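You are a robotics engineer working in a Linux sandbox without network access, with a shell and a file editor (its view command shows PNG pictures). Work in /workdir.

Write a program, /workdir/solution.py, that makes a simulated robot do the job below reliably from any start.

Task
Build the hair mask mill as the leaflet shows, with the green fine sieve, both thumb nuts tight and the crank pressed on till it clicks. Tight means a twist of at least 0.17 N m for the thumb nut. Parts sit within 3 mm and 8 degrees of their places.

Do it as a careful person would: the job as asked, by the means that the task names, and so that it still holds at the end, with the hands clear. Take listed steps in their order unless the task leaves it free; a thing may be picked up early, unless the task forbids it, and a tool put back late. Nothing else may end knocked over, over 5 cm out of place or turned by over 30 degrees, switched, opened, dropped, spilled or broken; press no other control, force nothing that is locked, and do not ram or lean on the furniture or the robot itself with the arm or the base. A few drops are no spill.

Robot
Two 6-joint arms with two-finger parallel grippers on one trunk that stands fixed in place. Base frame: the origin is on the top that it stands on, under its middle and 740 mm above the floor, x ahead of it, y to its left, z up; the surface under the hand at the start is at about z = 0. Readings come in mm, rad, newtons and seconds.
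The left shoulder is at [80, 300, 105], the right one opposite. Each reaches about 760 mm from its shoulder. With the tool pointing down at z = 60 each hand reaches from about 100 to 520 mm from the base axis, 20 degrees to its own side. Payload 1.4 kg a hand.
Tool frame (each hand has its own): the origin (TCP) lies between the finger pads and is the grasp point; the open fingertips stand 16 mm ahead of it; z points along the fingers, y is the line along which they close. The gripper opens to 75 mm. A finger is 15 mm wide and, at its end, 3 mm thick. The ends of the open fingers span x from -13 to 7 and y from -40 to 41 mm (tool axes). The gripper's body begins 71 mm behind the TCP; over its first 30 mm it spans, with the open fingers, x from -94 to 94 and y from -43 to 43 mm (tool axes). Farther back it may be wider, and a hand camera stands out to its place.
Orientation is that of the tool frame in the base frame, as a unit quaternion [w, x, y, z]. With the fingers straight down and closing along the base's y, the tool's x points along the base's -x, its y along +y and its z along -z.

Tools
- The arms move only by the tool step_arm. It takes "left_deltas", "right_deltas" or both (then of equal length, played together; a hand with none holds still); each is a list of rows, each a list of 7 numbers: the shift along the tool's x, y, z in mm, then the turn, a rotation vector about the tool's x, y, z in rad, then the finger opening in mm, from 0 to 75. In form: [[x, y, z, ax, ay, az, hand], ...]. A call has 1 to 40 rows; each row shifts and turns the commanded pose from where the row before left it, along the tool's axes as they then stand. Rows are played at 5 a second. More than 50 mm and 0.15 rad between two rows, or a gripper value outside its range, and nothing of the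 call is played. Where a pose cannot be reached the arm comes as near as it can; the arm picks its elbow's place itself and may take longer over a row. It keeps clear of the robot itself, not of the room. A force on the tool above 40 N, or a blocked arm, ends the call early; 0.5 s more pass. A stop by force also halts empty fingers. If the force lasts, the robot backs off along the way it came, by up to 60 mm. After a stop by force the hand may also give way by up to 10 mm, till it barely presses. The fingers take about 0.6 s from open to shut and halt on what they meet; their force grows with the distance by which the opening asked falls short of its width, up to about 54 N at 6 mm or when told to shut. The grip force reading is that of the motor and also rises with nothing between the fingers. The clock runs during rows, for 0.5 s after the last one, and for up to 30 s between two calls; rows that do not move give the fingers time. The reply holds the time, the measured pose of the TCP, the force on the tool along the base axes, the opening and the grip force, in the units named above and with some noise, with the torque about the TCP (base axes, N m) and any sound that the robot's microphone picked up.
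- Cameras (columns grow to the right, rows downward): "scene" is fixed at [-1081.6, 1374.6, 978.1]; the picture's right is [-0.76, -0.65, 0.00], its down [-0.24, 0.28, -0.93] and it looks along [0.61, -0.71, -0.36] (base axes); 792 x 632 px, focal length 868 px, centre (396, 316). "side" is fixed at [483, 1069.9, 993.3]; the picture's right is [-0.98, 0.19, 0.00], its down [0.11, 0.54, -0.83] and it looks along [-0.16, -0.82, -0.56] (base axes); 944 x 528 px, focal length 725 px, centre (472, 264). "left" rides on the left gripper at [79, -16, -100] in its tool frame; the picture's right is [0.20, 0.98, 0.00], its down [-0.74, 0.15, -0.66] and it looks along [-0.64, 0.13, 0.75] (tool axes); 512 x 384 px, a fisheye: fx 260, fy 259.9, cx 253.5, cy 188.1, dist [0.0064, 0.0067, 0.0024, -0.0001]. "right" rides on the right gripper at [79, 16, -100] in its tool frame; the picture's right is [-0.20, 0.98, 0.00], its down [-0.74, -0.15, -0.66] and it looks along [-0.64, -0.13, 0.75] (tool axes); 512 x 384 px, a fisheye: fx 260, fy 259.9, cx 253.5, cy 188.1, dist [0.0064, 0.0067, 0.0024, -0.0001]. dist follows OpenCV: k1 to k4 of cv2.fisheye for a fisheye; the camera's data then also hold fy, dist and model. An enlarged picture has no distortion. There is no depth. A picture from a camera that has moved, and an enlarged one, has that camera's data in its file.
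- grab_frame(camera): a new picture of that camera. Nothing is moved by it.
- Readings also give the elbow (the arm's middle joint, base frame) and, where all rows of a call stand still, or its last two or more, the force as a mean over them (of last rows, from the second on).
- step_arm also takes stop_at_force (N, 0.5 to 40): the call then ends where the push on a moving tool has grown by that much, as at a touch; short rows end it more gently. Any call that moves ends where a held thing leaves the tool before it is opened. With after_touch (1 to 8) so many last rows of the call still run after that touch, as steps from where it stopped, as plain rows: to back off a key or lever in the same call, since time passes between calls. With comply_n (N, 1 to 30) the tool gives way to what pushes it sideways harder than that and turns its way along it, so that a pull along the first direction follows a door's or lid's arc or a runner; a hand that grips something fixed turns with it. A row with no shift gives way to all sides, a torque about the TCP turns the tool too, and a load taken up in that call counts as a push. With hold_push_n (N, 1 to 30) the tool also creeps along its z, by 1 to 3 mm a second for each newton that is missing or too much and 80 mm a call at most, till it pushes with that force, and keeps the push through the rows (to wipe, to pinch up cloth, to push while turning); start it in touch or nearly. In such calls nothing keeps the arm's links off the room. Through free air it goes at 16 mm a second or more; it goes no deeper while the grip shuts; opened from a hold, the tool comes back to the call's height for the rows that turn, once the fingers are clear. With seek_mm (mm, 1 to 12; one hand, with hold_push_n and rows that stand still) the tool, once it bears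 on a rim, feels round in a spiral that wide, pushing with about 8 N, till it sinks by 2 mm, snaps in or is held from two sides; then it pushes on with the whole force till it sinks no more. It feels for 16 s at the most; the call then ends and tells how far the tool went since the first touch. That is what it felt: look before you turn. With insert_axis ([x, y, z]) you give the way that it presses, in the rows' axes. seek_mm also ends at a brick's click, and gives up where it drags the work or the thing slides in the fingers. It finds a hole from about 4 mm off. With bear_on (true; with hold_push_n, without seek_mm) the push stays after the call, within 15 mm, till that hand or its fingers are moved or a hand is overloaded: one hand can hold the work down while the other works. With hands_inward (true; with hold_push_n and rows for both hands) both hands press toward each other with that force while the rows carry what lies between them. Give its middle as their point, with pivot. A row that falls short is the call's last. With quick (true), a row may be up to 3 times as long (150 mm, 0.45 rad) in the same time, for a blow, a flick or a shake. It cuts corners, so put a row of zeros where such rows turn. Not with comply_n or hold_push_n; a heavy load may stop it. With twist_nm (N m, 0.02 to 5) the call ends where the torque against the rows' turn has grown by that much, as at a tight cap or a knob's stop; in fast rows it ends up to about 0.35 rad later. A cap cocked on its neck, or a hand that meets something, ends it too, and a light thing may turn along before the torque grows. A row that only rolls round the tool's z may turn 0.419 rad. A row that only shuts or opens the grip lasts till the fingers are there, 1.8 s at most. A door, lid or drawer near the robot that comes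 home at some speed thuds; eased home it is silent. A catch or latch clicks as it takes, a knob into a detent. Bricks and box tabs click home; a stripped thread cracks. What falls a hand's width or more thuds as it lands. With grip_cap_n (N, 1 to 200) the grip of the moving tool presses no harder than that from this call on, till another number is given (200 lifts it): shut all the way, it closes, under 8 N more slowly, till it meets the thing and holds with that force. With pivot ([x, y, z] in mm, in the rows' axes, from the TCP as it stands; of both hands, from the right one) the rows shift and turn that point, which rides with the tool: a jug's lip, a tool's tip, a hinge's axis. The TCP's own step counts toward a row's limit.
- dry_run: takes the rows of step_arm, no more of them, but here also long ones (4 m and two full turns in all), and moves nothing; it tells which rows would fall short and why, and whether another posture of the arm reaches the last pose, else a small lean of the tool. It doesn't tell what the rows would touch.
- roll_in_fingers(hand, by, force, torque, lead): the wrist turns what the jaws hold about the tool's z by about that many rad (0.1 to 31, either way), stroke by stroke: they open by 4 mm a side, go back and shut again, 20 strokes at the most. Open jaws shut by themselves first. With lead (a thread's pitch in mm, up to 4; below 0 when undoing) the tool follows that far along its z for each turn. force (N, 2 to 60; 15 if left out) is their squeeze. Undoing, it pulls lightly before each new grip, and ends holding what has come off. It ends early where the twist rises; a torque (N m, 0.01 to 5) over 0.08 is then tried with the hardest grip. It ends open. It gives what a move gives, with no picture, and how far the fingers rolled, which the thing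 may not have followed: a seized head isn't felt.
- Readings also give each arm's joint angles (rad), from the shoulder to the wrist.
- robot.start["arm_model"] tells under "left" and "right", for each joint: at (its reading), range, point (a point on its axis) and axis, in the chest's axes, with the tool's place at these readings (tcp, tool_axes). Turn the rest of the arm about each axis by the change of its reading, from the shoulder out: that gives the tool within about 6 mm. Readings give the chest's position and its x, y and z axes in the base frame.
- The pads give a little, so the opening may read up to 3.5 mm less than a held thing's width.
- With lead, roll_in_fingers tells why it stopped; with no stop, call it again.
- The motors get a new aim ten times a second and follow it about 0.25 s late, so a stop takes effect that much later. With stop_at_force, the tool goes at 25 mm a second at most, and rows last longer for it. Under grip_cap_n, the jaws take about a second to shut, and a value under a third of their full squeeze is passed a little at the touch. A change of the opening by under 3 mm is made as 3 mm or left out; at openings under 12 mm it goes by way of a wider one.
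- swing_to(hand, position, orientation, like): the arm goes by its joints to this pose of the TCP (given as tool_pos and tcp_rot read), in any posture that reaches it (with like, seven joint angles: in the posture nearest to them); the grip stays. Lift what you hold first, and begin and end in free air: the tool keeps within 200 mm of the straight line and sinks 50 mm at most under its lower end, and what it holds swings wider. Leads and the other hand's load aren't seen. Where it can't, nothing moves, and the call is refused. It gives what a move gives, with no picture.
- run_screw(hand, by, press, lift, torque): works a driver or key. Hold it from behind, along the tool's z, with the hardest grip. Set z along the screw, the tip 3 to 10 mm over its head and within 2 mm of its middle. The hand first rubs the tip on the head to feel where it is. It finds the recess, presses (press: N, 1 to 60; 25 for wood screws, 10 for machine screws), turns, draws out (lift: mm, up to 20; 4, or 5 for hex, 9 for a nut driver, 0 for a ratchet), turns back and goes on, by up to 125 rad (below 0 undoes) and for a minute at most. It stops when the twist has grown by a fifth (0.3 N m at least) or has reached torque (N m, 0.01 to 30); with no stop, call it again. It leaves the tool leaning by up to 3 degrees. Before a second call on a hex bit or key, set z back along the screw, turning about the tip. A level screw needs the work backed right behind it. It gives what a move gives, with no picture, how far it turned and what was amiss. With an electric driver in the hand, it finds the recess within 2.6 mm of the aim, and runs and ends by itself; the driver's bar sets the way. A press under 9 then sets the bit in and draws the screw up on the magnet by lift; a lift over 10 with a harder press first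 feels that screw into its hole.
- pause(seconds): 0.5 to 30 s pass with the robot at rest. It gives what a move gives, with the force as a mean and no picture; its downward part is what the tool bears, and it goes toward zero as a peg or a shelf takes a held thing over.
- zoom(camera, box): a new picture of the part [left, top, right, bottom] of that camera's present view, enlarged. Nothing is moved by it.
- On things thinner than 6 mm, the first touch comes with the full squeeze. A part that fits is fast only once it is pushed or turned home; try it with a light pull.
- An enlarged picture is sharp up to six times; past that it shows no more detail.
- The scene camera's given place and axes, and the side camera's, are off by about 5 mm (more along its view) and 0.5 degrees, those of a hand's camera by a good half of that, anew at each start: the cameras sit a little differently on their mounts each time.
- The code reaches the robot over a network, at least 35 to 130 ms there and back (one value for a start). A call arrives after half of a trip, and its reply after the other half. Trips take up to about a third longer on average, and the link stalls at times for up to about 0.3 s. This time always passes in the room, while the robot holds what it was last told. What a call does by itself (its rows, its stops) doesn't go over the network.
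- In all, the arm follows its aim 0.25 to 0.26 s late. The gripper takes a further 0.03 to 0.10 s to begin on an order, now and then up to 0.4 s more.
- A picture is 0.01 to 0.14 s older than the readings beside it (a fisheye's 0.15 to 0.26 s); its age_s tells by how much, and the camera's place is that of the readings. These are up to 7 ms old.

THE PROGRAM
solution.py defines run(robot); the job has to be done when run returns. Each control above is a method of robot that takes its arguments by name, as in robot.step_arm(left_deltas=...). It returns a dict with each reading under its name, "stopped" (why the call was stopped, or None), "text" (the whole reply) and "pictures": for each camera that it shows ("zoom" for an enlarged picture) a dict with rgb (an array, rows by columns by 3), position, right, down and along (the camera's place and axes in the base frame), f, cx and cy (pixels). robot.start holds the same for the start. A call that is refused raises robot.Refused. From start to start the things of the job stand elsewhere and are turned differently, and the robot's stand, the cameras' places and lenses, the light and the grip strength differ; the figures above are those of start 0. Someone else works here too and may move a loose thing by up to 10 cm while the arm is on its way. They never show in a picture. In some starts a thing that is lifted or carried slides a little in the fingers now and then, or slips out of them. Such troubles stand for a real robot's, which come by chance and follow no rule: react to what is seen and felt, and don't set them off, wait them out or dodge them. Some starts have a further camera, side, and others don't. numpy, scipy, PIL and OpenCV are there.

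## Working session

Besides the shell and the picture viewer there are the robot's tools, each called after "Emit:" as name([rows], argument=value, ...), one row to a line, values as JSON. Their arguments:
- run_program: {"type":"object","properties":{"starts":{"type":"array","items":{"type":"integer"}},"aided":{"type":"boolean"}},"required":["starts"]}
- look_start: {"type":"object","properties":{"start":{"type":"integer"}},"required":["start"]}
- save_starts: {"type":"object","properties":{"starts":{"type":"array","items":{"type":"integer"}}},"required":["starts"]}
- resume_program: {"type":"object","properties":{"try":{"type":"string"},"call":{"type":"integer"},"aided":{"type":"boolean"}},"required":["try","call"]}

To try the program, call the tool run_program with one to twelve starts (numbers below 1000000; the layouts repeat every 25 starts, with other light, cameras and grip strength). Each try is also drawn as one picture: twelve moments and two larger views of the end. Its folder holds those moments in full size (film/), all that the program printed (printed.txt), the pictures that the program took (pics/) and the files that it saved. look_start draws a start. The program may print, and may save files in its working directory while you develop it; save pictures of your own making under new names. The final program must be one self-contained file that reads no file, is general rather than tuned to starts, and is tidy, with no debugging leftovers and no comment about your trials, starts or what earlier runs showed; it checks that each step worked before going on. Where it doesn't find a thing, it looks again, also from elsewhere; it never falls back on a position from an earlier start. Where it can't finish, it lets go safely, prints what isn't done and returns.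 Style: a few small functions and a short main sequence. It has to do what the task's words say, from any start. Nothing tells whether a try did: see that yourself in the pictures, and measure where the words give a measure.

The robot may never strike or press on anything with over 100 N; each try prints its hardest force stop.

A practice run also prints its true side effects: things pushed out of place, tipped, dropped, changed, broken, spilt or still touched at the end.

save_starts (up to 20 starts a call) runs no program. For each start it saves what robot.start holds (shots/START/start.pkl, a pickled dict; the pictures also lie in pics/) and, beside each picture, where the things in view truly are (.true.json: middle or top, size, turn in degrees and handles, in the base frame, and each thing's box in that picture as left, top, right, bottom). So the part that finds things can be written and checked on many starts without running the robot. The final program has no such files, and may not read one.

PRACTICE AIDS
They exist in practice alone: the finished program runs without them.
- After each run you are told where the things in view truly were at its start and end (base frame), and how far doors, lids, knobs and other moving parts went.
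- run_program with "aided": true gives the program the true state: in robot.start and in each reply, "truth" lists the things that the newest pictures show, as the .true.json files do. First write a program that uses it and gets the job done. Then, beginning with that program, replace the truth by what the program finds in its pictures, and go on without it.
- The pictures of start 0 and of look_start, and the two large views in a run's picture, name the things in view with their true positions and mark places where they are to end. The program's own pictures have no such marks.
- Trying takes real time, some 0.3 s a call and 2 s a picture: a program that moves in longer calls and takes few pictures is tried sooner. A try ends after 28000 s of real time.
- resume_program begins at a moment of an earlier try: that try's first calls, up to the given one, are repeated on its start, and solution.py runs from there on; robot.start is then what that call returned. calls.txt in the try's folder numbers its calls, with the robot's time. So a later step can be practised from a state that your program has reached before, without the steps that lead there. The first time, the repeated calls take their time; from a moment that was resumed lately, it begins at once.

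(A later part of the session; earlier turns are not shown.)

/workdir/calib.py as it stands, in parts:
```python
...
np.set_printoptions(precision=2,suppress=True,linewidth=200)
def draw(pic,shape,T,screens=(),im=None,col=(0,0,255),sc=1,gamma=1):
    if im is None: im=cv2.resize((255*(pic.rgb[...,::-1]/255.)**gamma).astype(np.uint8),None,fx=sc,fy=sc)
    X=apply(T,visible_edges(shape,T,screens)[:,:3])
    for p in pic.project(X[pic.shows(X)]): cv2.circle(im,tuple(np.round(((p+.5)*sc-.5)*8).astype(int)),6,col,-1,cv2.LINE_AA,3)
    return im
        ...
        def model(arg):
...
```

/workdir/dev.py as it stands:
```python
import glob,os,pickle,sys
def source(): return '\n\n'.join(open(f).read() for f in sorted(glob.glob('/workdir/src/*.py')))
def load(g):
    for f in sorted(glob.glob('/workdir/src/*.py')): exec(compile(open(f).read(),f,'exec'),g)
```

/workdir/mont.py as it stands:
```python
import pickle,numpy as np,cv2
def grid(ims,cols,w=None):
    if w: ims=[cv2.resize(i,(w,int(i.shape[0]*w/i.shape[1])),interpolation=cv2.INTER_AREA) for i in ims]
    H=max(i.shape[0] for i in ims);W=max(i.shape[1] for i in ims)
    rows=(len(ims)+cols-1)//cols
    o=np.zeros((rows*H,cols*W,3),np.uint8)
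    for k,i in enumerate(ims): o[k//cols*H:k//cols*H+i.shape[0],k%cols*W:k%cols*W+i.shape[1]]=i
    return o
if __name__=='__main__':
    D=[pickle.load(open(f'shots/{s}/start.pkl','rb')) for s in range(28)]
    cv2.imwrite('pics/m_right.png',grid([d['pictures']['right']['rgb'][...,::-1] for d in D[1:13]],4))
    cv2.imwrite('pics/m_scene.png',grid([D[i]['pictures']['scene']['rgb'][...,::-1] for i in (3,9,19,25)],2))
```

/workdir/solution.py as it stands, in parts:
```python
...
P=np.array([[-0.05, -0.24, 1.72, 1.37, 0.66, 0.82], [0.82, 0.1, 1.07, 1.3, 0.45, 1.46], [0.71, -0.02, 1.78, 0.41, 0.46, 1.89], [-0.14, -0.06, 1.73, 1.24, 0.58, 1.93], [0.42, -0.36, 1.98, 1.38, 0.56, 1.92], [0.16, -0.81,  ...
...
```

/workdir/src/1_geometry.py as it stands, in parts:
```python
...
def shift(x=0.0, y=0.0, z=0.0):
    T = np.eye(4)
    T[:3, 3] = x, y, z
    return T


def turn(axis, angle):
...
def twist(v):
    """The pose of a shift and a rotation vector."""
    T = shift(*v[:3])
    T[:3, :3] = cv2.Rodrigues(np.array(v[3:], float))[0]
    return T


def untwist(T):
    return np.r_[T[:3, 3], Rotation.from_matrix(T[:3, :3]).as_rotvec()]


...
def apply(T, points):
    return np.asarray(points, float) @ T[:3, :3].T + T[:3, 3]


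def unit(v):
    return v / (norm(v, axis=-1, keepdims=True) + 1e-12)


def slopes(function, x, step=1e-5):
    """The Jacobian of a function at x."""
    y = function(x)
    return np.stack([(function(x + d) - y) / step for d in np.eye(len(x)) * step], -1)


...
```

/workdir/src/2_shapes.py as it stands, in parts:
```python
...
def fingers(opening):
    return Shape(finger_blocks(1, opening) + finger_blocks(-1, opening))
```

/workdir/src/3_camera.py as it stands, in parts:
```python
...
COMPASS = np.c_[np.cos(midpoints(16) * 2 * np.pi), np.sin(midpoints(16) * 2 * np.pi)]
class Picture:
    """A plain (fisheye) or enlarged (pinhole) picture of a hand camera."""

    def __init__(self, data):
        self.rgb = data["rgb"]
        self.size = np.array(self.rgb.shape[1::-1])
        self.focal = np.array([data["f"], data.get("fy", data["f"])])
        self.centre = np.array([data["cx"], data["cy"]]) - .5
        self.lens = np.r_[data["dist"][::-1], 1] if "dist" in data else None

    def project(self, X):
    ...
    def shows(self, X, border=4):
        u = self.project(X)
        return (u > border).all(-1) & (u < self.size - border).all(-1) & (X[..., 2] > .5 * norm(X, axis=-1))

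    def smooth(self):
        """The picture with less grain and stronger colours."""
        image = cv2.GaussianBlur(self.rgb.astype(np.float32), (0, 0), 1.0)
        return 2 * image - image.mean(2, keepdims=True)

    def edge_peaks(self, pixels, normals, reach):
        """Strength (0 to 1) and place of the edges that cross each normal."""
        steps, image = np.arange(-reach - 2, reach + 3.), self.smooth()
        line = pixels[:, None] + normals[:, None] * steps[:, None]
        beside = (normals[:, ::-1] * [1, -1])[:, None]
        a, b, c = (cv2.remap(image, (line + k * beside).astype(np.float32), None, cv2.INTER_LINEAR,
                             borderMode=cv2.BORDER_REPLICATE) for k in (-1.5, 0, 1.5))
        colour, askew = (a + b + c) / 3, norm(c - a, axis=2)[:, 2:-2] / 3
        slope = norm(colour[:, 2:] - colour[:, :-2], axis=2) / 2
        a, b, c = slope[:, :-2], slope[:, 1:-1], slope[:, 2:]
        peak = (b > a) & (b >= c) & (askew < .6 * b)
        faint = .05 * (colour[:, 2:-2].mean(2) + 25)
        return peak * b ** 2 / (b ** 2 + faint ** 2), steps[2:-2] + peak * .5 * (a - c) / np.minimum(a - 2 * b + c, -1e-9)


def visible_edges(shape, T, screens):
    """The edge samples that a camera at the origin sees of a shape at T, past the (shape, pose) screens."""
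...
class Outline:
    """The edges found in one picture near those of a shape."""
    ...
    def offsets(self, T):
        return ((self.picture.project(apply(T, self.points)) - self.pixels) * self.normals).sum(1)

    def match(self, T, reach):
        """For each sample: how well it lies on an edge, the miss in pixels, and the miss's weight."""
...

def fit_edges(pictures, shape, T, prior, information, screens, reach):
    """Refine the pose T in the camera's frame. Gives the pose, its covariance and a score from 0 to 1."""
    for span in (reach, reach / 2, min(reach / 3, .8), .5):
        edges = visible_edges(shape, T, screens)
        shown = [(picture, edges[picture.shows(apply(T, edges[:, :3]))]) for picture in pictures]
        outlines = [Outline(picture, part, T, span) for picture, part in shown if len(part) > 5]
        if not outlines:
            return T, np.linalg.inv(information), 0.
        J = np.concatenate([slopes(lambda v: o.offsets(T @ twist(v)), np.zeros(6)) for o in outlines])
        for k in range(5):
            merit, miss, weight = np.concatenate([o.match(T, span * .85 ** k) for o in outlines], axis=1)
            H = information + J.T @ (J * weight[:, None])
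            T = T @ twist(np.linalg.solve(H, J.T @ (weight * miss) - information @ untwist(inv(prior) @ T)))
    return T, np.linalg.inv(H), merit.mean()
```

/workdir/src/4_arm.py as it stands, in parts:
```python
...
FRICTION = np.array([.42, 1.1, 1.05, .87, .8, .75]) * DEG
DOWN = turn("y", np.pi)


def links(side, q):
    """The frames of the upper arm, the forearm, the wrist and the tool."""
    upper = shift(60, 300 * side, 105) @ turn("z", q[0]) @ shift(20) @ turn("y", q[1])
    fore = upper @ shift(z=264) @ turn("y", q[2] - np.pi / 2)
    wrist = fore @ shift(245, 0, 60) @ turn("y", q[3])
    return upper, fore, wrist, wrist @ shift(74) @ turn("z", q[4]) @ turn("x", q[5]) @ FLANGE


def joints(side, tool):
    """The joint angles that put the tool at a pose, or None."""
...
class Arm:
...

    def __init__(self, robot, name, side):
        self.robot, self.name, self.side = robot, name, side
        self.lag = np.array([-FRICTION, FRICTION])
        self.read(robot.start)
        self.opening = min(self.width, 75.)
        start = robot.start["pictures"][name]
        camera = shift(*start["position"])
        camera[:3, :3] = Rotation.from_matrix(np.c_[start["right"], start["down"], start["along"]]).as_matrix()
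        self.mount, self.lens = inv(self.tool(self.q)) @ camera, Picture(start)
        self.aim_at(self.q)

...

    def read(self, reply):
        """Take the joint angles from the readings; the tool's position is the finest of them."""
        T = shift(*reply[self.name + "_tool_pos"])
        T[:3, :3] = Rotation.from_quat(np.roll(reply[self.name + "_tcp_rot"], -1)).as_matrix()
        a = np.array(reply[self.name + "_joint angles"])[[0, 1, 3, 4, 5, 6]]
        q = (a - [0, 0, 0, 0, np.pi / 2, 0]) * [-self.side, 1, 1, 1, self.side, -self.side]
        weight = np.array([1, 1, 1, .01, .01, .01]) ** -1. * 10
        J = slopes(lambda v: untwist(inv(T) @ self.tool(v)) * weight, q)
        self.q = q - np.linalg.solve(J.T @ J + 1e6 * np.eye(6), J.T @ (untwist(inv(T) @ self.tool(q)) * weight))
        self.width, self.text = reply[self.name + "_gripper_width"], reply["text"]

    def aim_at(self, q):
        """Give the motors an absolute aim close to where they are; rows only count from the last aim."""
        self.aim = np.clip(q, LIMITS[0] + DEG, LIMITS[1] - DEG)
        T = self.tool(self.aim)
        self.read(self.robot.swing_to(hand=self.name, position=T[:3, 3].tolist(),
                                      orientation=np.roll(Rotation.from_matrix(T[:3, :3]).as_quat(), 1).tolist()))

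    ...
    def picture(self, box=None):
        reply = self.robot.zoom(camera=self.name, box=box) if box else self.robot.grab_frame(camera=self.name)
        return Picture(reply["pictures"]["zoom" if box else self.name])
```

View /workdir/pics/a.png

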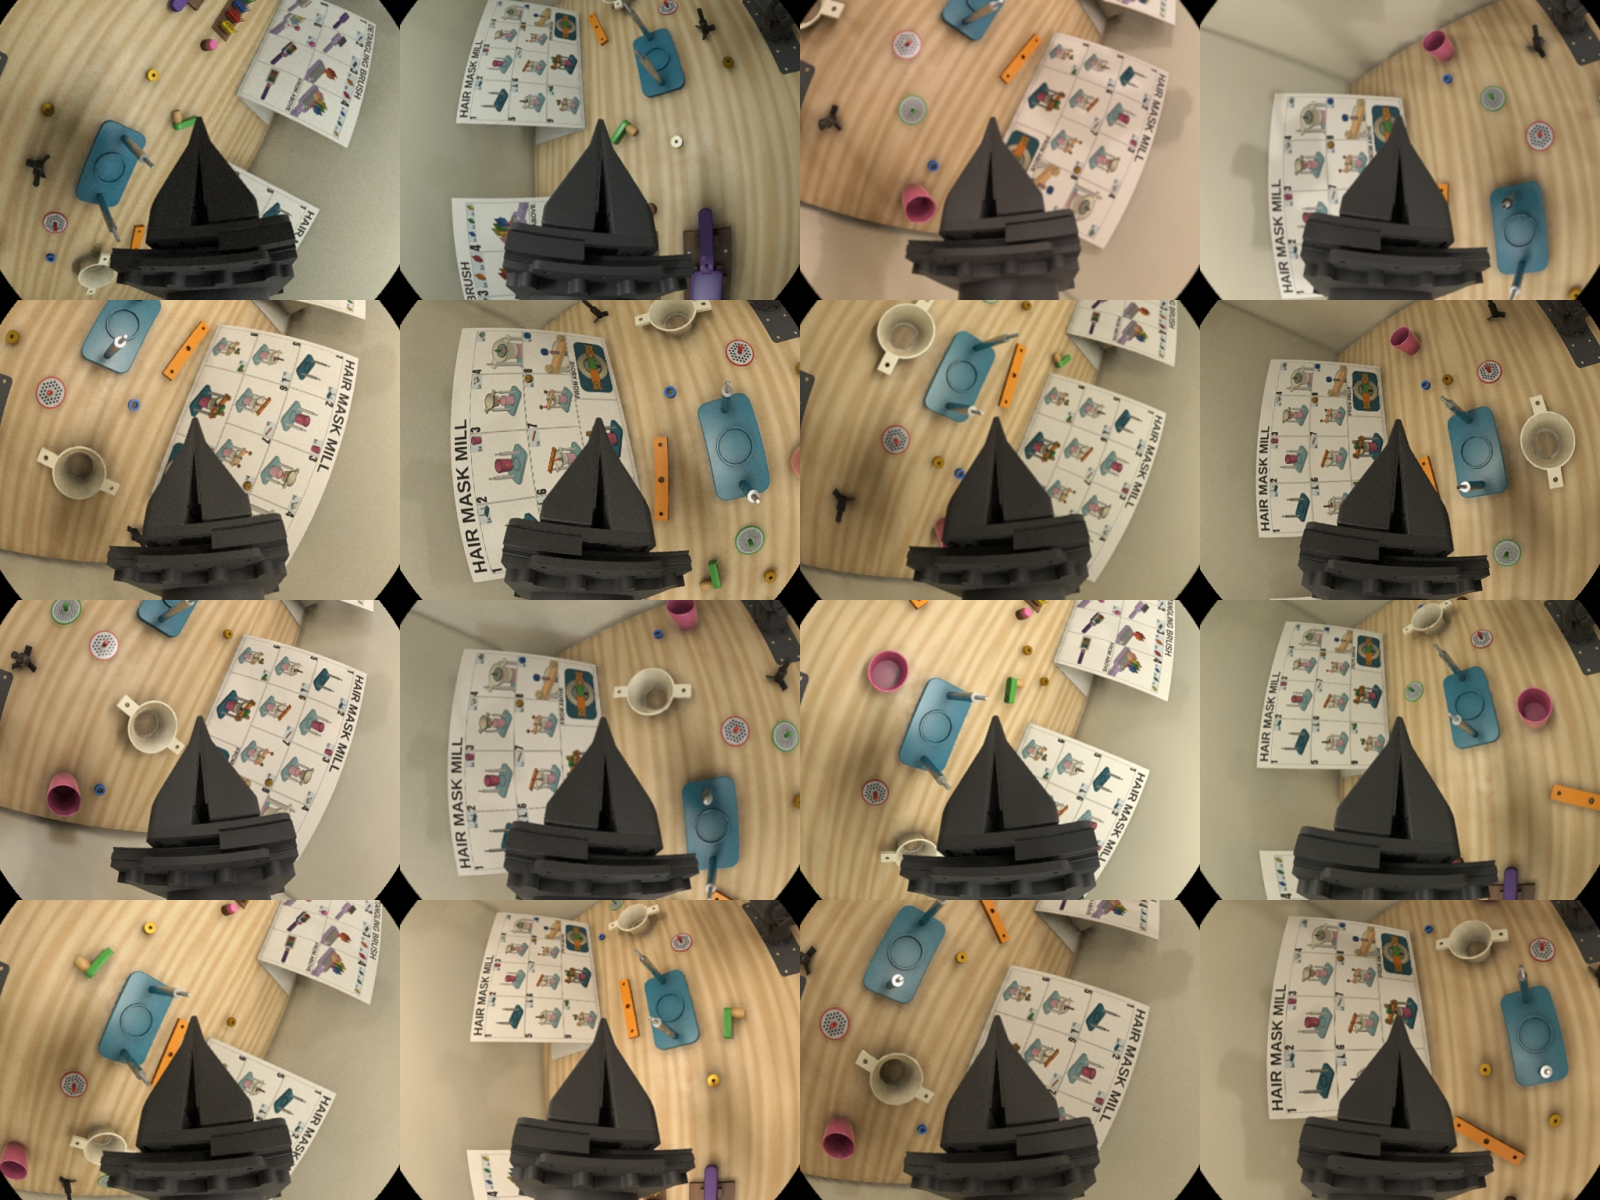

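```bash
cd /workdir && git init -q 2>/dev/null; printf 'runs\nshots\npics\nstart0\n*.pkl\n__pycache__\n' > .gitignore; mv src/4_arm.py src/5_arm.py && cat > src/4_filter.py <<'EOF'
# ---------------------------------------------------------------- estimation

def spread(*sigmas):
    """Standard deviations of a pose, given in mm and degrees."""
    return np.array(sigmas) * [1, 1, 1, DEG, DEG, DEG]


class Filter:
    """A Kalman filter over corrections x to the arms' readings and to the poses of the parts."""

    def __init__(self):
        self.x, self.P = np.zeros(0), np.zeros((0, 0))

    def add(self, sigmas):
        self.x, self.P = np.r_[self.x, 0 * sigmas], block_diag(self.P, np.diag(sigmas ** 2))
        return np.arange(len(self.x))[-len(sigmas):]

    def loosen(self, slots, sigmas):
        self.P[slots, slots] += sigmas ** 2

    def fade(self, slots, keep, sigmas):
        """Keep a share of what is known and draw the rest anew."""
        self.x[slots] *= keep
        self.P[slots] *= keep
        self.P[:, slots] *= keep
        self.loosen(slots, sigmas * np.sqrt(1 - keep ** 2))

    def linear(self, function, slots, x):
        """The Jacobian of a function that depends on some slots only."""
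        pick = np.eye(len(x))[slots]
        return slopes(lambda v: function(x + v @ pick), np.zeros(len(slots))) @ pick

    def predict(self, model, slots, x):
        """A pose that depends on x, and its Jacobian."""
        T = model(x)
        return T, self.linear(lambda v: untwist(inv(T) @ model(v)), slots, x)

    def condition(self, model, slots, S, T, covariance):
        """Take in that a pose, predicted with the covariance S, has been narrowed down to T."""
        x = self.x
        for _ in range(3):
            expected, J = self.predict(model, slots, x)
            gain = self.P @ J.T @ np.linalg.inv(J @ self.P @ J.T + S)
            x = self.x + gain @ (untwist(inv(expected) @ T) + J @ (x - self.x))
        self.x = x
EOF
echo
```

```text
(no output)
```

```bash
cd /workdir && cat > src/4_filter.py <<'EOF'
# ---------------------------------------------------------------- estimation

def spread(*sigmas):
    """Standard deviations of a pose, given in mm and degrees."""
    return np.array(sigmas) * [1, 1, 1, DEG, DEG, DEG]


class Filter:
    """A Kalman filter over corrections x to the arms' readings and to the poses of the parts."""

    def __init__(self):
        self.x, self.P = np.zeros(0), np.zeros((0, 0))

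    def add(self, sigmas):
        self.x, self.P = np.r_[self.x, 0 * sigmas], block_diag(self.P, np.diag(sigmas ** 2))
        return np.arange(len(self.x))[-len(sigmas):]

    def loosen(self, slots, sigmas):
        self.P[slots, slots] += sigmas ** 2

    def fade(self, slots, keep, sigmas):
        """Keep a share of what is known and draw the rest anew."""
        self.x[slots] *= keep
        self.P[slots] *= keep
        self.P[:, slots] *= keep
        self.loosen(slots, sigmas * np.sqrt(1 - keep ** 2))

    def predict(self, model, slots, x):
        """A pose that depends on some slots of x, and its Jacobian."""
        T, pick = model(x), np.eye(len(x))[slots]
        return T, slopes(lambda v: untwist(inv(T) @ model(x + v @ pick)), np.zeros(len(slots))) @ pick

    def update(self, model, slots, fit, noise):
        """Take in what the edges in a picture say about a pose."""
        x = self.x
        for _ in range(3):
            T, J = self.predict(model, slots, x)
            gain = self.P @ J.T @ np.linalg.inv(np.eye(6) + fit.information @ (J @ self.P @ J.T + noise))
            x, last = self.x + gain @ (fit.pull - fit.information @ (untwist(inv(fit.pose) @ T) + J @ (self.x - x))), x
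            if norm((J @ (x - last))[3:]) < .5 * DEG:
                break
        P = self.P - gain @ fit.information @ J @ self.P
        self.x, self.P = x, (P + P.T) / 2
EOF
python3 - <<'EOF'
s=open('src/3_camera.py').read()
a=s.index('def fit_edges')
s=s[:a]+'''@dataclass
class Fit:
    """A pose, how well it lies on the edges (0 to 1), and their hold on it and their pull."""
    pose: np.ndarray
    score: float = 0.
    information: np.ndarray = None
    pull: np.ndarray = None


def fit_edges(pictures, shape, T, prior, stiffness, screens, reach):
    """Refine a shape's pose T in the camera's frame; a spring ties it to the prior pose."""
    for span in (reach, reach / 2, min(reach / 3, .8), .5):
        edges = visible_edges(shape, T, screens)
        shown = [(picture, edges[picture.shows(apply(T, edges[:, :3]))]) for picture in pictures]
        outlines = [Outline(picture, part, T, span) for picture, part in shown if len(part) > 5]
        if not outlines:
            return Fit(T)
        J = np.concatenate([slopes(lambda v: o.offsets(T @ twist(v)), np.zeros(6)) for o in outlines])
        for k in range(5):
            merit, miss, weight = np.concatenate([o.match(T, span * .85 ** k) for o in outlines], axis=1)
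            information = J.T @ (J * weight[:, None])
            pull = J.T @ (weight * miss) - stiffness @ untwist(inv(prior) @ T)
            T = T @ twist(np.linalg.solve(stiffness + information, pull))
    return Fit(T, merit.mean(), information, stiffness @ untwist(inv(prior) @ T))
'''
s=s.replace('''    def __init__(self, data):
        self.rgb = data["rgb"]
''','''    def __init__(self, data, arm):
        self.rgb, self.arm, self.q, self.width = data["rgb"], arm, arm.q, arm.width
''')
s=s.replace('''    def smooth(self):
''','''    @functools.cached_property
    def smooth(self):
''').replace("self.smooth()","self.smooth")
open('src/3_camera.py','w').write(s)
s=open('src/5_arm.py').read()
s=s.replace('''DOWN = turn("y", np.pi)
''','''DOWN = turn("y", np.pi)
JOINT_ERROR = np.array([2, 2, 2, 3, 2, 2]) * DEG
JOINT_PLAY = np.array([.15, .2, .2, .2, .15, .15]) * DEG
BASE_ERROR = spread(15, 15, 5, .5, .5, 1)
MOUNT_ERROR = spread(1.8, 1.8, 3, .25, .25, .25)
''')
a=s.index('    def __init__(self, robot, name, side):');b=s.index('    def read(self')
s=s[:a]+'''    def __init__(self, robot, name, side, belief):
        self.robot, self.name, self.side, self.belief = robot, name, side, belief
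        self.errors = np.array([belief.add(e) for e in (JOINT_ERROR, JOINT_PLAY, BASE_ERROR, MOUNT_ERROR)])
        self.slots, self.seen_at = self.errors.ravel(), np.zeros(6)
        self.lag = np.array([-FRICTION, FRICTION])
        self.read(robot.start)
        self.opening = min(self.width, 75.)
        start = robot.start["pictures"][name]
        camera = shift(*start["position"])
        camera[:3, :3] = Rotation.from_matrix(np.c_[start["right"], start["down"], start["along"]]).as_matrix()
        self.mount, self.lens = inv(self.tool(self.q)) @ camera, Picture(start, self)
        self.aim_at(self.q)

    def tool(self, q):
        """Where the motors believe the tool to be."""
        return links(self.side, q)[3]

    def base(self, x):
        return shift(60, 300 * self.side) @ twist(x[self.errors[2]]) @ shift(-60, -300 * self.side)

    def frames(self, x, q):
        """Where the links truly are at these readings."""
        return self.base(x) @ links(self.side, q + x[self.errors[0]] + x[self.errors[1]])

    def pose(self, x, q=None):
        return self.frames(x, self.q if q is None else q)[3]

    def camera(self, x, q=None):
        return self.pose(x, q) @ self.mount @ twist(x[self.errors[3]])

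    def reading(self, tool):
        """The readings at which the tool truly has a pose, or None."""
        x = self.belief.x
        q = joints(self.side, inv(self.base(x)) @ tool)
        return None if q is None else q - x[self.errors[0]] - x[self.errors[1]]

    def drift(self, q):
        """What is known of the joints' play fades as they move."""
        self.belief.fade(self.errors[1], np.exp(-np.sqrt(norm(q - self.seen_at)) * 1.5), JOINT_PLAY)
        self.seen_at = q

'''+s[b:]
s=s.replace('''        self.width, self.text = reply[self.name + "_gripper_width"], reply["text"]
''','''        self.width, self.text = reply[self.name + "_gripper_width"], reply["text"]
        self.drift(self.q)
''').replace('''return Picture(reply["pictures"]["zoom" if box else self.name])''','''return Picture(reply["pictures"]["zoom" if box else self.name], self)''')
open('src/5_arm.py','w').write(s)
s=open('calib.py').read()
s=s.replace("def draw(","_P=Picture\nclass NoArm: q=None;width=0\ndef Picture(d,arm=NoArm): return _P(d,arm)\ndef draw(")
open('calib.py','w').write(s)
EOF
cat > src/6_scene.py <<'EOF'
# ---------------------------------------------------------------- the scene

MODEL_ERROR = np.diag(spread(.1, .1, .1, .1, .1, .1) ** 2)
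ON_TABLE = spread(100, 100, .2, .15, .15, 20)


class Part:
    """A part of the mill. It lies on the table, or its parent is the stand or the arm that holds it."""

    def __init__(self, belief, name, shape, colour, folds, rests):
        self.belief, self.name, self.shape, self.colour, self.folds, self.rests = belief, name, shape, colour, folds, rests
        self.own, self.parent, self.place = belief.add(ON_TABLE), None, None

    @property
    def slots(self):
        return np.r_[self.own, self.parent.slots] if self.parent else self.own

    def pose(self, x=None):
        x = self.belief.x if x is None else x
        middle = apply(self.place, self.shape.middle)
        T = shift(*middle) @ twist(x[self.own]) @ shift(*-middle) @ self.place
        return self.parent.pose(x) @ T if self.parent else T

    def put(self, parent, place, sigmas):
        self.parent, self.place = parent, place
        self.belief.fade(self.own, 0, sigmas)

    def twin(self, T, reference):
        """Of the poses that look the same as T, the one nearest to the reference."""
        R = inv(T) @ reference
        angle = np.arctan2(R[1, 0] - R[0, 1], R[0, 0] + R[1, 1])
        step = 2 * np.pi / self.folds if self.folds else 1e-6
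        return T @ turn("z", np.round(angle / step) * step)


def patches(mask):
    """How far each patch of a mask reaches in the directions of the compass, and its outline."""
    mask = cv2.morphologyEx(mask.astype(np.uint8), cv2.MORPH_CLOSE, np.ones((3, 3)))
    outlines = cv2.findContours(mask, cv2.RETR_LIST, cv2.CHAIN_APPROX_NONE)[0]
    return [((outline[:, 0] @ COMPASS.T).max(0) + .5, outline) for outline in outlines if len(outline) > 14]


def guesses(part, picture):
    """(Quality, pose) for each way that the part on the table would explain a patch of its colour."""
    camera = picture.arm.camera(part.belief.x, picture.q)
    for reach, outline in patches(part.colour(*picture.colours)):
        pixel = reach @ COMPASS * 2 / len(COMPASS)
        ray, reach = camera[:3, :3] @ picture.ray(pixel), reach - COMPASS @ pixel
        for rest in part.rests:
            middle = apply(rest, part.shape.patch).mean(0)
            distance = (middle[2] - camera[2, 3]) / min(ray[2], -.01)
            if distance > 700 or not .3 < reach.mean() * distance / picture.focal[0] / part.shape.radius < 1.5:
                continue
            spot = camera[:3, 3] + distance * ray - [0, 0, middle[2]]
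            poses = np.array([shift(*spot) @ turn("z", a) @ shift(-middle[0], -middle[1]) @ rest
                              for a in np.arange(0, 360, 6) * DEG])
            seen = inv(camera) @ poses
            points = part.shape.patch @ seen[:, :3, :3].transpose(0, 2, 1) + seen[:, None, :3, 3]
            miss = (picture.project(points) @ COMPASS.T).max(1) - COMPASS @ pixel - reach
            off = miss @ COMPASS * 2 / len(COMPASS)
            miss -= off @ COMPASS.T
            error = np.hypot(miss.std(1), .4 * miss.mean(1)) / (.6 + .04 * reach.mean())
            for k in {error[:30].argmin(), 30 + error[30:].argmin()} if part.folds == 1 else [error.argmin()]:
                back = camera[:3, :3] @ picture.ray(pixel - off[k])
                move = back * distance * ray[2] / back[2] - distance * ray
                if error[k] < 2:
                    yield picture.wood_around(outline) * np.exp(-.5 * error[k] ** 2), shift(*move) @ poses[k]


class Scene:
    """The arms and the parts, and what the cameras tell about them."""

    def __init__(self, robot):
        self.belief = Filter()
        self.arms = [Arm(robot, "right", -1, self.belief), Arm(robot, "left", 1, self.belief)]
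        self.parts = []

    def known(self):
        return [part for part in self.parts if part.place is not None]

    def screens(self, picture, part):
        """What may hide a part in a picture, with its pose in the camera's frame."""
        x = self.belief.x
        eye, tool = inv(picture.arm.camera(x, picture.q)), picture.arm.pose(x, picture.q)
        sight = unit(apply(eye @ part.pose(), part.shape.middle))
        things = [(fingers(round(picture.width)), eye @ tool), (BODY, eye @ tool)]
        things += [(other.shape, eye @ other.pose()) for other in self.known() if other is not part]
        return [(shape, T) for shape, T in things
                if norm(np.cross(apply(T, shape.middle), sight)) < shape.radius + part.shape.radius]

    def observe(self, part, pictures, starts=None):
        """Fit a part to pictures from one place, starting where it is expected or at some poses. Gives success."""
        arm, q, belief = pictures[0].arm, pictures[0].q, self.belief
        arm.drift(q)

        def model(x):
            return inv(arm.camera(x, q)) @ part.pose(x)

        slots = np.union1d(arm.slots, part.slots)
        expected, J = belief.predict(model, slots, belief.x)
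        S = J @ belief.P @ J.T + MODEL_ERROR
        stiffness, screens = np.linalg.inv(S), self.screens(pictures[0], part)

        def surprise(T):
            v = untwist(inv(expected) @ T)
            return v @ np.linalg.solve(S + np.diag(slack ** 2), v)

        slack = spread(3, 3, 3, 3, 3, 6)
        reach = np.clip(2 * np.sqrt(np.trace(S[:3, :3]) / 2), 1.5, min(6, part.shape.radius / 5))
        starts = [expected] if starts is None else [part.twin(inv(arm.camera(belief.x, q)) @ T, expected) for T in starts]
        fits = [fit_edges(pictures, part.shape, T, expected, stiffness, screens, reach) for T in starts if surprise(T) < 30]
        slack = slack * 0
        fit = max((fit for fit in fits if surprise(fit.pose) < 40), key=lambda fit: fit.score, default=Fit(expected))
        self.last = fit, surprise(fit.pose), screens
        if fit.score > .25:
            belief.update(model, slots, fit, MODEL_ERROR)
        return fit.score > .25
EOF
cat > off.py <<'EOF'
# offline replay of survey logs
from calib import *
import time
class Fake:
    def __init__(s,st): s.start=pickle.load(open(f'shots/{st}/start.pkl','rb'))
    def swing_to(s,**k): return s.start
def load(st):
    sc=Scene(Fake(st));L=pickle.load(open(f'runs/014_start{st}/log.pkl','rb'));P=[];F=[];truth={}
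    for l in L:
        a=sc.arms[l['side']>0];a.q=l['q'];a.width=l['w'];a.mount=l['mount'];(P if l['tag']=='survey' else F).append(Picture(l['data'],a))
        for t in l.get('truth') or []: truth[t['name'],tuple(t['centre'])]=t
    return sc,F,P,list(truth.values())
if __name__=='__main__':
    sc,F,P,T=load(11)
    for t in T: print(t['name'],t['centre'],t['yaw'],t['size'])
EOF
python3 off.py
```

```text
catch cup [425.0, -405.0, 29.0] -35.0 [58.0, 57.0, 58.0]
mill hopper [205.0, -86.0, 23.0] 88.0 [144.0, 91.0, 46.0]
fine sieve [302.0, 90.0, 13.0] 179.0 [52.0, 52.0, 26.0]
mill paddle [199.0, -392.0, 36.0] -10.0 [47.0, 41.0, 72.0]
bridge bar [435.0, -44.0, 5.0] 98.0 [146.0, 24.0, 10.0]
spacer ring [410.0, -277.0, 5.0] 99.0 [21.0, 20.0, 9.0]
thumb nut [355.0, -266.0, 7.0] 165.0 [23.0, 23.0, 14.0]
thumb nut [390.0, 123.0, 7.0] 164.0 [23.0, 23.0, 14.0]
crank [545.0, 79.0, 10.0] -119.0 [56.0, 20.0, 38.0]
brush back [291.0, 312.0, 16.0] -90.0 [217.0, 56.0, 15.0]
mill stand [331.0, -102.0, 70.0] -90.0 [160.0, 92.0, 140.0]
coarse sieve [266.0, -252.0, 13.0] -90.0 [52.0, 52.0, 26.0]
red comb row [411.0, 297.0, 21.0] -90.0 [9.0, 37.0, 33.0]
blue comb row [411.0, 333.0, 21.0] -90.0 [9.0, 37.0, 33.0]
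yellow comb row [411.0, 261.0, 21.0] -90.0 [9.0, 37.0, 33.0]
thumb screw [396.0, 198.0, 16.0] -90.0 [22.0, 22.0, 28.0]
green comb row [411.0, 369.0, 21.0] -90.0 [9.0, 37.0, 33.0]
brush cushion [283.0, 503.0, 6.0] -5.0 [92.0, 45.0, 12.0]
leaflet [630.0, -187.0, 133.0] -90.0 [420.0, 193.0, 265.0]
```

```bash
cd /workdir && python3 - <<'EOF'
s=open('src/3_camera.py').read()
s=s.replace('''    def edge_peaks(self''','''    @functools.cached_property
    def colours(self):
        """How warm, how rosy and how light each pixel is; all are 0 for the table's wood."""
        red, green, blue = np.log(cv2.GaussianBlur(self.rgb / self.arm.wood, (0, 0), .7) + .04).transpose(2, 0, 1)
        return 1.3 * red + green - 2.3 * blue, 2.3 * red - 3.6 * green + 1.3 * blue, (red + green + blue) / 3

    @functools.cached_property
    def wood(self):
        warm, rosy, light = self.colours
        return (warm > -.3) & (warm < .7) & (abs(rosy) < .3) & (light > -1)

    def wood_around(self, outline):
        """The share of wood in a band round an outline."""
        inside = cv2.fillConvexPoly(np.zeros(self.wood.shape, np.uint8), cv2.convexHull(outline), 1)
        return self.wood[cv2.dilate(inside, np.ones((17, 17))) > cv2.dilate(inside, np.ones((7, 7)))].mean()

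    def edge_peaks(self''')
open('src/3_camera.py','w').write(s)
s=open('src/6_scene.py').read()
s+='''
    def find(self, part, pictures):
        """Search pictures for a part on the table. The place that most of them agree on is tried first."""
        found = [list(guesses(part, picture)) for picture in pictures]
        taken = [other.pose()[:3, 3] for other in self.known() if other is not part]
        near = max(15, .6 * part.shape.radius)

        def close(a, b):
            return norm(apply(a, part.shape.middle) - apply(b, part.shape.middle)) < near

        ranked = sorted(((quality + sum(max((q for q, U in some if close(T, U)), default=0) for some in found), k, T)
                         for k, some in enumerate(found) for quality, T in some
                         if all(norm(T[:3, 3] - spot) > 15 for spot in taken)), key=lambda entry: -entry[0])
        self.ranked = ranked
        for votes, first, T in ranked[:6]:
            part.put(None, T, ON_TABLE)
            if votes > .4 and self.observe(part, [pictures[first]]):
                for k, some in enumerate(found):
                    if some and k != first:
                        self.observe(part, [pictures[k]], [U for _, U in some])
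                return True
        part.place = None
        return False

    def balance(self, pictures):
        """Learn the colour that each camera sees the wood in."""
        spots = box(np.arange(100, 450, 10), np.arange(-300, 300, 10), [0])
        for arm in self.arms:
            colours = []
            for picture in (picture for picture in pictures if picture.arm is arm):
                X = apply(inv(arm.camera(self.belief.x, picture.q)), spots)
                colours += list(picture.rgb[tuple(picture.project(X[picture.shows(X)]).astype(int).T[::-1])])
            colours = np.array(colours, float)
            arm.wood = np.median(colours[colours[:, 1] > .7 * np.percentile(colours[:, 1], 75)], 0)
'''
open('src/6_scene.py','w').write(s)
EOF
cat > o1.py <<'EOF'
from off import *
import calib as C
out={}
for st in (3,5,9,11,12,14,21,22):
    sc,F,P,T=load(st);sc.balance(P);t0=time.time()
    S=Part(sc.belief,'stand',STAND,lambda w,r,l:(w<-1.25)&(r<-.4),2,[np.eye(4)]);sc.parts.append(S)
    ob=sc.observe;log=[]
    def o(*a):
        r=ob(*a);log.append(f'{P.index(a[1][0])}:{sc.last[0].score:.2f}/{sc.last[1]:.0f}');return r
    sc.observe=o
    ok=sc.find(S,P);print(st,ok,untwist(S.pose())*[1,1,1,57,57,57],[t['centre'] for t in T if t['name']=='mill stand'],' '.join(log),round(time.time()-t0,1))
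    for a in sc.arms: x=sc.belief.x;print('   ',np.degrees(x[a.errors[0]]),x[a.errors[2]]*[1,1,1,57,57,57])
    if st==11: cv2.imwrite('pics/a.png',grid([draw(p,STAND,inv(p.arm.camera(sc.belief.x,p.q))@S.pose()) for p in P[:4]+P[8:12]],4,w=480))
EOF
python3 o1.py
```

```text
3 True [ 332.9  -308.88   -0.01   -0.04   -0.04  -91.82] [[331.0, -302.0, 70.0]] 8:0.62/0 0:0.67/4 1:0.00/0 9:0.29/6 0.4
    [ 0.47 -0.95 -0.46 -2.54 -2.13 -2.14] [-3.7  -6.2  -1.14 -0.12 -0.06  0.12]
    [ 0.32  1.8   1.31 -2.61 -0.47  0.61] [ 3.51  6.03  4.47  0.21 -0.14  0.08]
5 True [275.22  49.51   0.     0.08   0.07  88.15] [[281.0, 48.0, 70.0]] 8:0.64/1 1:0.57/3 2:0.13/9 3:0.23/15 7:0.61/5 9:0.70/3 10:0.57/2 11:0.62/5 0.7
    [ 0.6  -0.    0.15  0.12 -0.88 -2.12] [ 3.93 -6.63 -0.36 -0.04 -0.05  0.15]
    [-0.88  0.46  0.05 -1.56 -0.84  1.76] [-4.04  6.87 -1.43  0.01 -0.93 -0.24]
9 True [234.67 -55.71  -0.     0.02  -0.06  91.95] [[231.0, -52.0, 70.0]] 3:0.60/0 1:0.38/7 2:0.08/9 9:0.58/4 10:0.21/22 0.5
    [ 0.8   2.72 -2.2  -1.67  0.11 -0.02] [-7.04 -5.84  3.99 -0.4   0.19  0.19]
    [0.84 1.9  1.76 1.31 0.94 0.99] [ 6.76  6.04 -1.68  0.11  0.07  0.21]
11 True [ 338.05 -104.67    0.01   -0.05    0.02  -88.81] [[331.0, -102.0, 70.0]] 8:0.70/1 0:0.50/1 1:0.62/6 2:0.26/4 3:0.66/9 4:0.35/4 9:0.68/1 10:0.20/16 0.7
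    [-1.05  0.75 -1.2   1.1   0.23 -1.93] [ 3.61  2.44 -4.8   0.09 -0.09 -0.28]
    [ 0.26  0.41  0.38 -1.71  0.01 -0.14] [-3.72 -2.27 -2.55  0.12 -0.03  0.06]
12 True [278.19  53.22   0.01   0.03   0.07  90.69] [[281.0, 48.0, 70.0]] 10:0.53/0 1:0.68/2 3:0.15/6 7:0.66/21 8:0.66/7 9:0.14/24 11:0.00/0 0.5
    [ 0.61 -0.16  0.05 -1.26 -0.88 -1.01] [-7.48  1.61 -1.41 -0.08 -0.1   0.15]
    [ 0.81 -1.    1.55  2.11  0.54 -2.06] [ 7.6  -1.65 -1.81  0.28 -0.5   0.21]
14 True [ 330.2  -202.05    0.02    0.05    0.02  -89.9 ] [[331.0, -202.0, 70.0]] 1:0.63/1 0:0.65/15 4:0.64/5 8:0.61/1 9:0.66/4 0.5
    [-0.85 -1.73  0.35  0.14  0.2  -1.34] [ 1.09  2.99 -5.7  -0.34  0.52 -0.18]
    [-0.54 -0.07  0.88 -2.59  1.04 -1.15] [-1.31 -3.14 -3.68 -0.02  0.07 -0.13]
21 True [ 329.   -203.58   -0.     -0.     -0.03  -89.5 ] [[331.0, -202.0, 70.0]] 1:0.60/1 0:0.67/11 4:0.60/3 8:0.60/1 9:0.60/6 0.5
    [-0.15 -1.36  0.18  0.09 -1.85 -2.56] [ 1.26  2.99 -4.1  -0.44  0.26 -0.02]
    [-0.72  0.57  0.38 -2.87  0.91 -1.39] [-1.83 -2.91  5.59  0.07 -0.15 -0.18]
22 True [238.49 -98.37   0.01  -0.01   0.05 -89.59] [[231.0, -102.0, 70.0]] 2:0.64/1 0:0.19/25 1:0.13/14 3:0.20/13 4:0.64/3 8:0.66/3 9:0.08/18 10:0.00/0 0.6
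    [-0.66  0.14  0.87 -2.    1.92 -0.8 ] [ 1.09 -1.34 -2.03 -0.35 -0.2  -0.16]
    [ 0.4   0.77  0.7  -1.38  2.2   1.51] [-1.31  1.23 -2.44  0.15 -0.08  0.1 ]
```

View /workdir/pics/a.png

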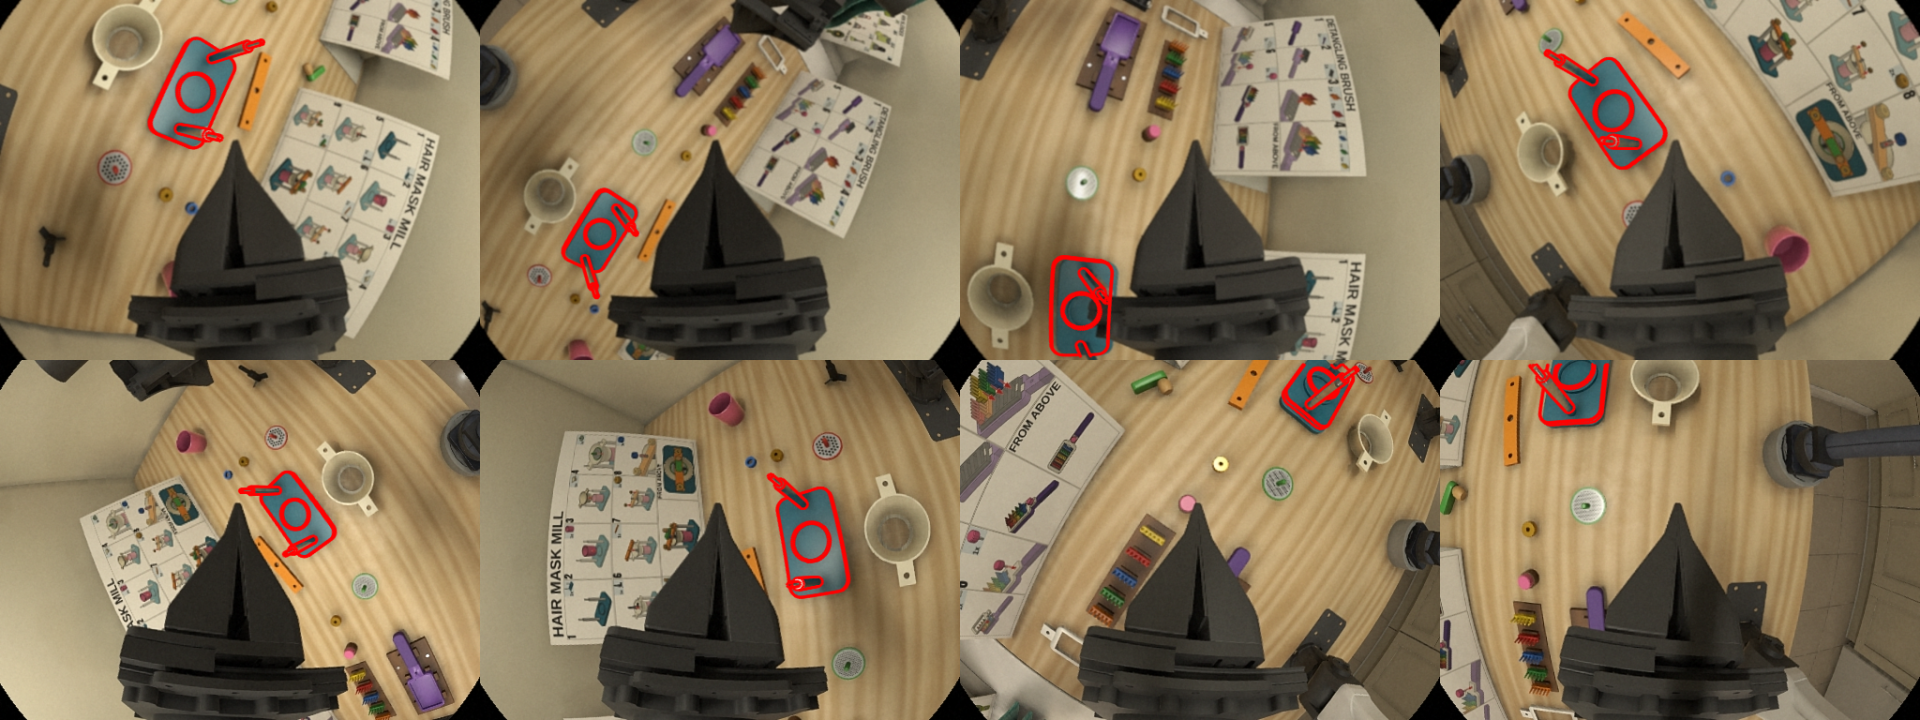

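```bash
cd /workdir && python3 - <<'EOF'
s=open('src/6_scene.py').read()
s=s.replace("""starts = [expected] if starts is None else [part.twin(inv(arm.camera(belief.x, q)) @ T, expected) for T in starts]""","""starts = [expected] + [part.twin(inv(arm.camera(belief.x, q)) @ T, expected) for T in starts]""").replace("starts=None","starts=()").replace("fit.score > .25","fit.score > .42")
s=s.replace("if some and k != first:","if k != first:")
open('src/6_scene.py','w').write(s)
EOF
cat > o2.py <<'EOF'
from off import *
SH={'catch cup':CUP,'mill hopper':HOPPER,'fine sieve':SIEVE,'coarse sieve':SIEVE,'mill paddle':PADDLE,'bridge bar':BAR,'spacer ring':RING,'thumb nut':NUT,'mill stand':STAND,'crank':CRANK}
SIDE=[shift(z=9.7)@turn('x',s*90*DEG) for s in (1,-1)]
def tpose(t,k=0):
    S=SH[t['name']]
    if t['name']=='crank': return shift(*t['centre'])@turn('z',t['yaw']*DEG)@turn('x',(90,-90)[k]*DEG)@shift(*-S.middle)
    return shift(*t['centre'][:2])@turn('z',t['yaw']*DEG)
if __name__=='__main__':
  D={}
  for st in (3,5,9,11,12,14,21,22):
    sc,F,P,T=load(st);sc.balance(P)
    S=Part(sc.belief,'stand',STAND,lambda w,r,l:(w<-1.25)&(r<-.4),2,[np.eye(4)]);sc.parts.append(S)
    sc.find(S,P);ts=[t for t in T if t['name']=='mill stand'][0];A=S.twin(S.pose(),tpose(ts))@inv(tpose(ts))
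    for t in T:
        if t['name'] not in SH: continue
        p=S
        if t['name']!='mill stand':
            p=Part(sc.belief,t['name'],SH[t['name']],None,2,None);p.put(None,A@tpose(t),spread(3,3,.2,.15,.15,3 if t['name']!='mill paddle' else 30));sc.parts.append(p)
        for pic in P:
            if sc.observe(p,[pic]):
                C=sc.last[0].pose;X=apply(C,p.shape.points)
                if not pic.shows(X).all(): continue
                m=np.zeros(pic.wood.shape,np.uint8);cv2.fillConvexPoly(m,cv2.convexHull(pic.project(apply(C,p.shape.patch)).round().astype(np.int32)),1)
                D.setdefault(t['name'],[]).append((np.stack(pic.colours,-1)[m>0],sc.last[0].score))
    for pic in P[:6:2]+P[8:12:2]: D.setdefault('all',[]).append((np.stack(pic.colours,-1)[::3,::3].reshape(-1,3),0))
  ims=[]
  for n,v in D.items():
    c=np.concatenate([a for a,_ in v]);print(n,len(v),np.percentile([s for _,s in v],[0,10,50,90]))
    H=[np.histogram2d(c[:,k],c[:,0],bins=(160,320),range=(r,(-4,4)))[0] for k,r in ((1,(-4,4)),(2,(-2.5,1.5)))]
    im=cv2.applyColorMap((np.concatenate([np.log1p(h)/np.log1p(h.max()) for h in H])*255).astype(np.uint8),cv2.COLORMAP_INFERNO)
    im[:,::40]=90;im[:160:20]=90;im[160::40]=90;im[:,160]=200;im[80]=200;im[260]=200;im[160]=255;cv2.putText(im,n,(3,14),0,.5,(255,255,255));ims.append(im)
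  cv2.imwrite('pics/a.png',grid(ims,4))
EOF
time python3 o2.py
```

```text
catch cup 36 [0.48 0.56 0.63 0.68]
mill hopper 34 [0.42 0.47 0.55 0.61]
fine sieve 39 [0.56 0.62 0.69 0.8 ]
mill paddle 20 [0.5  0.52 0.58 0.64]
bridge bar 56 [0.46 0.63 0.76 0.88]
spacer ring 38 [0.48 0.54 0.59 0.69]
thumb nut 98 [0.51 0.66 0.75 0.84]
crank 50 [0.46 0.51 0.67 0.75]
mill stand 42 [0.47 0.6  0.66 0.68]
coarse sieve 50 [0.51 0.59 0.69 0.75]
all 40 [0. 0. 0. 0.]
real	0m35.605s
user	0m48.172s
sys	0m0.156s
```

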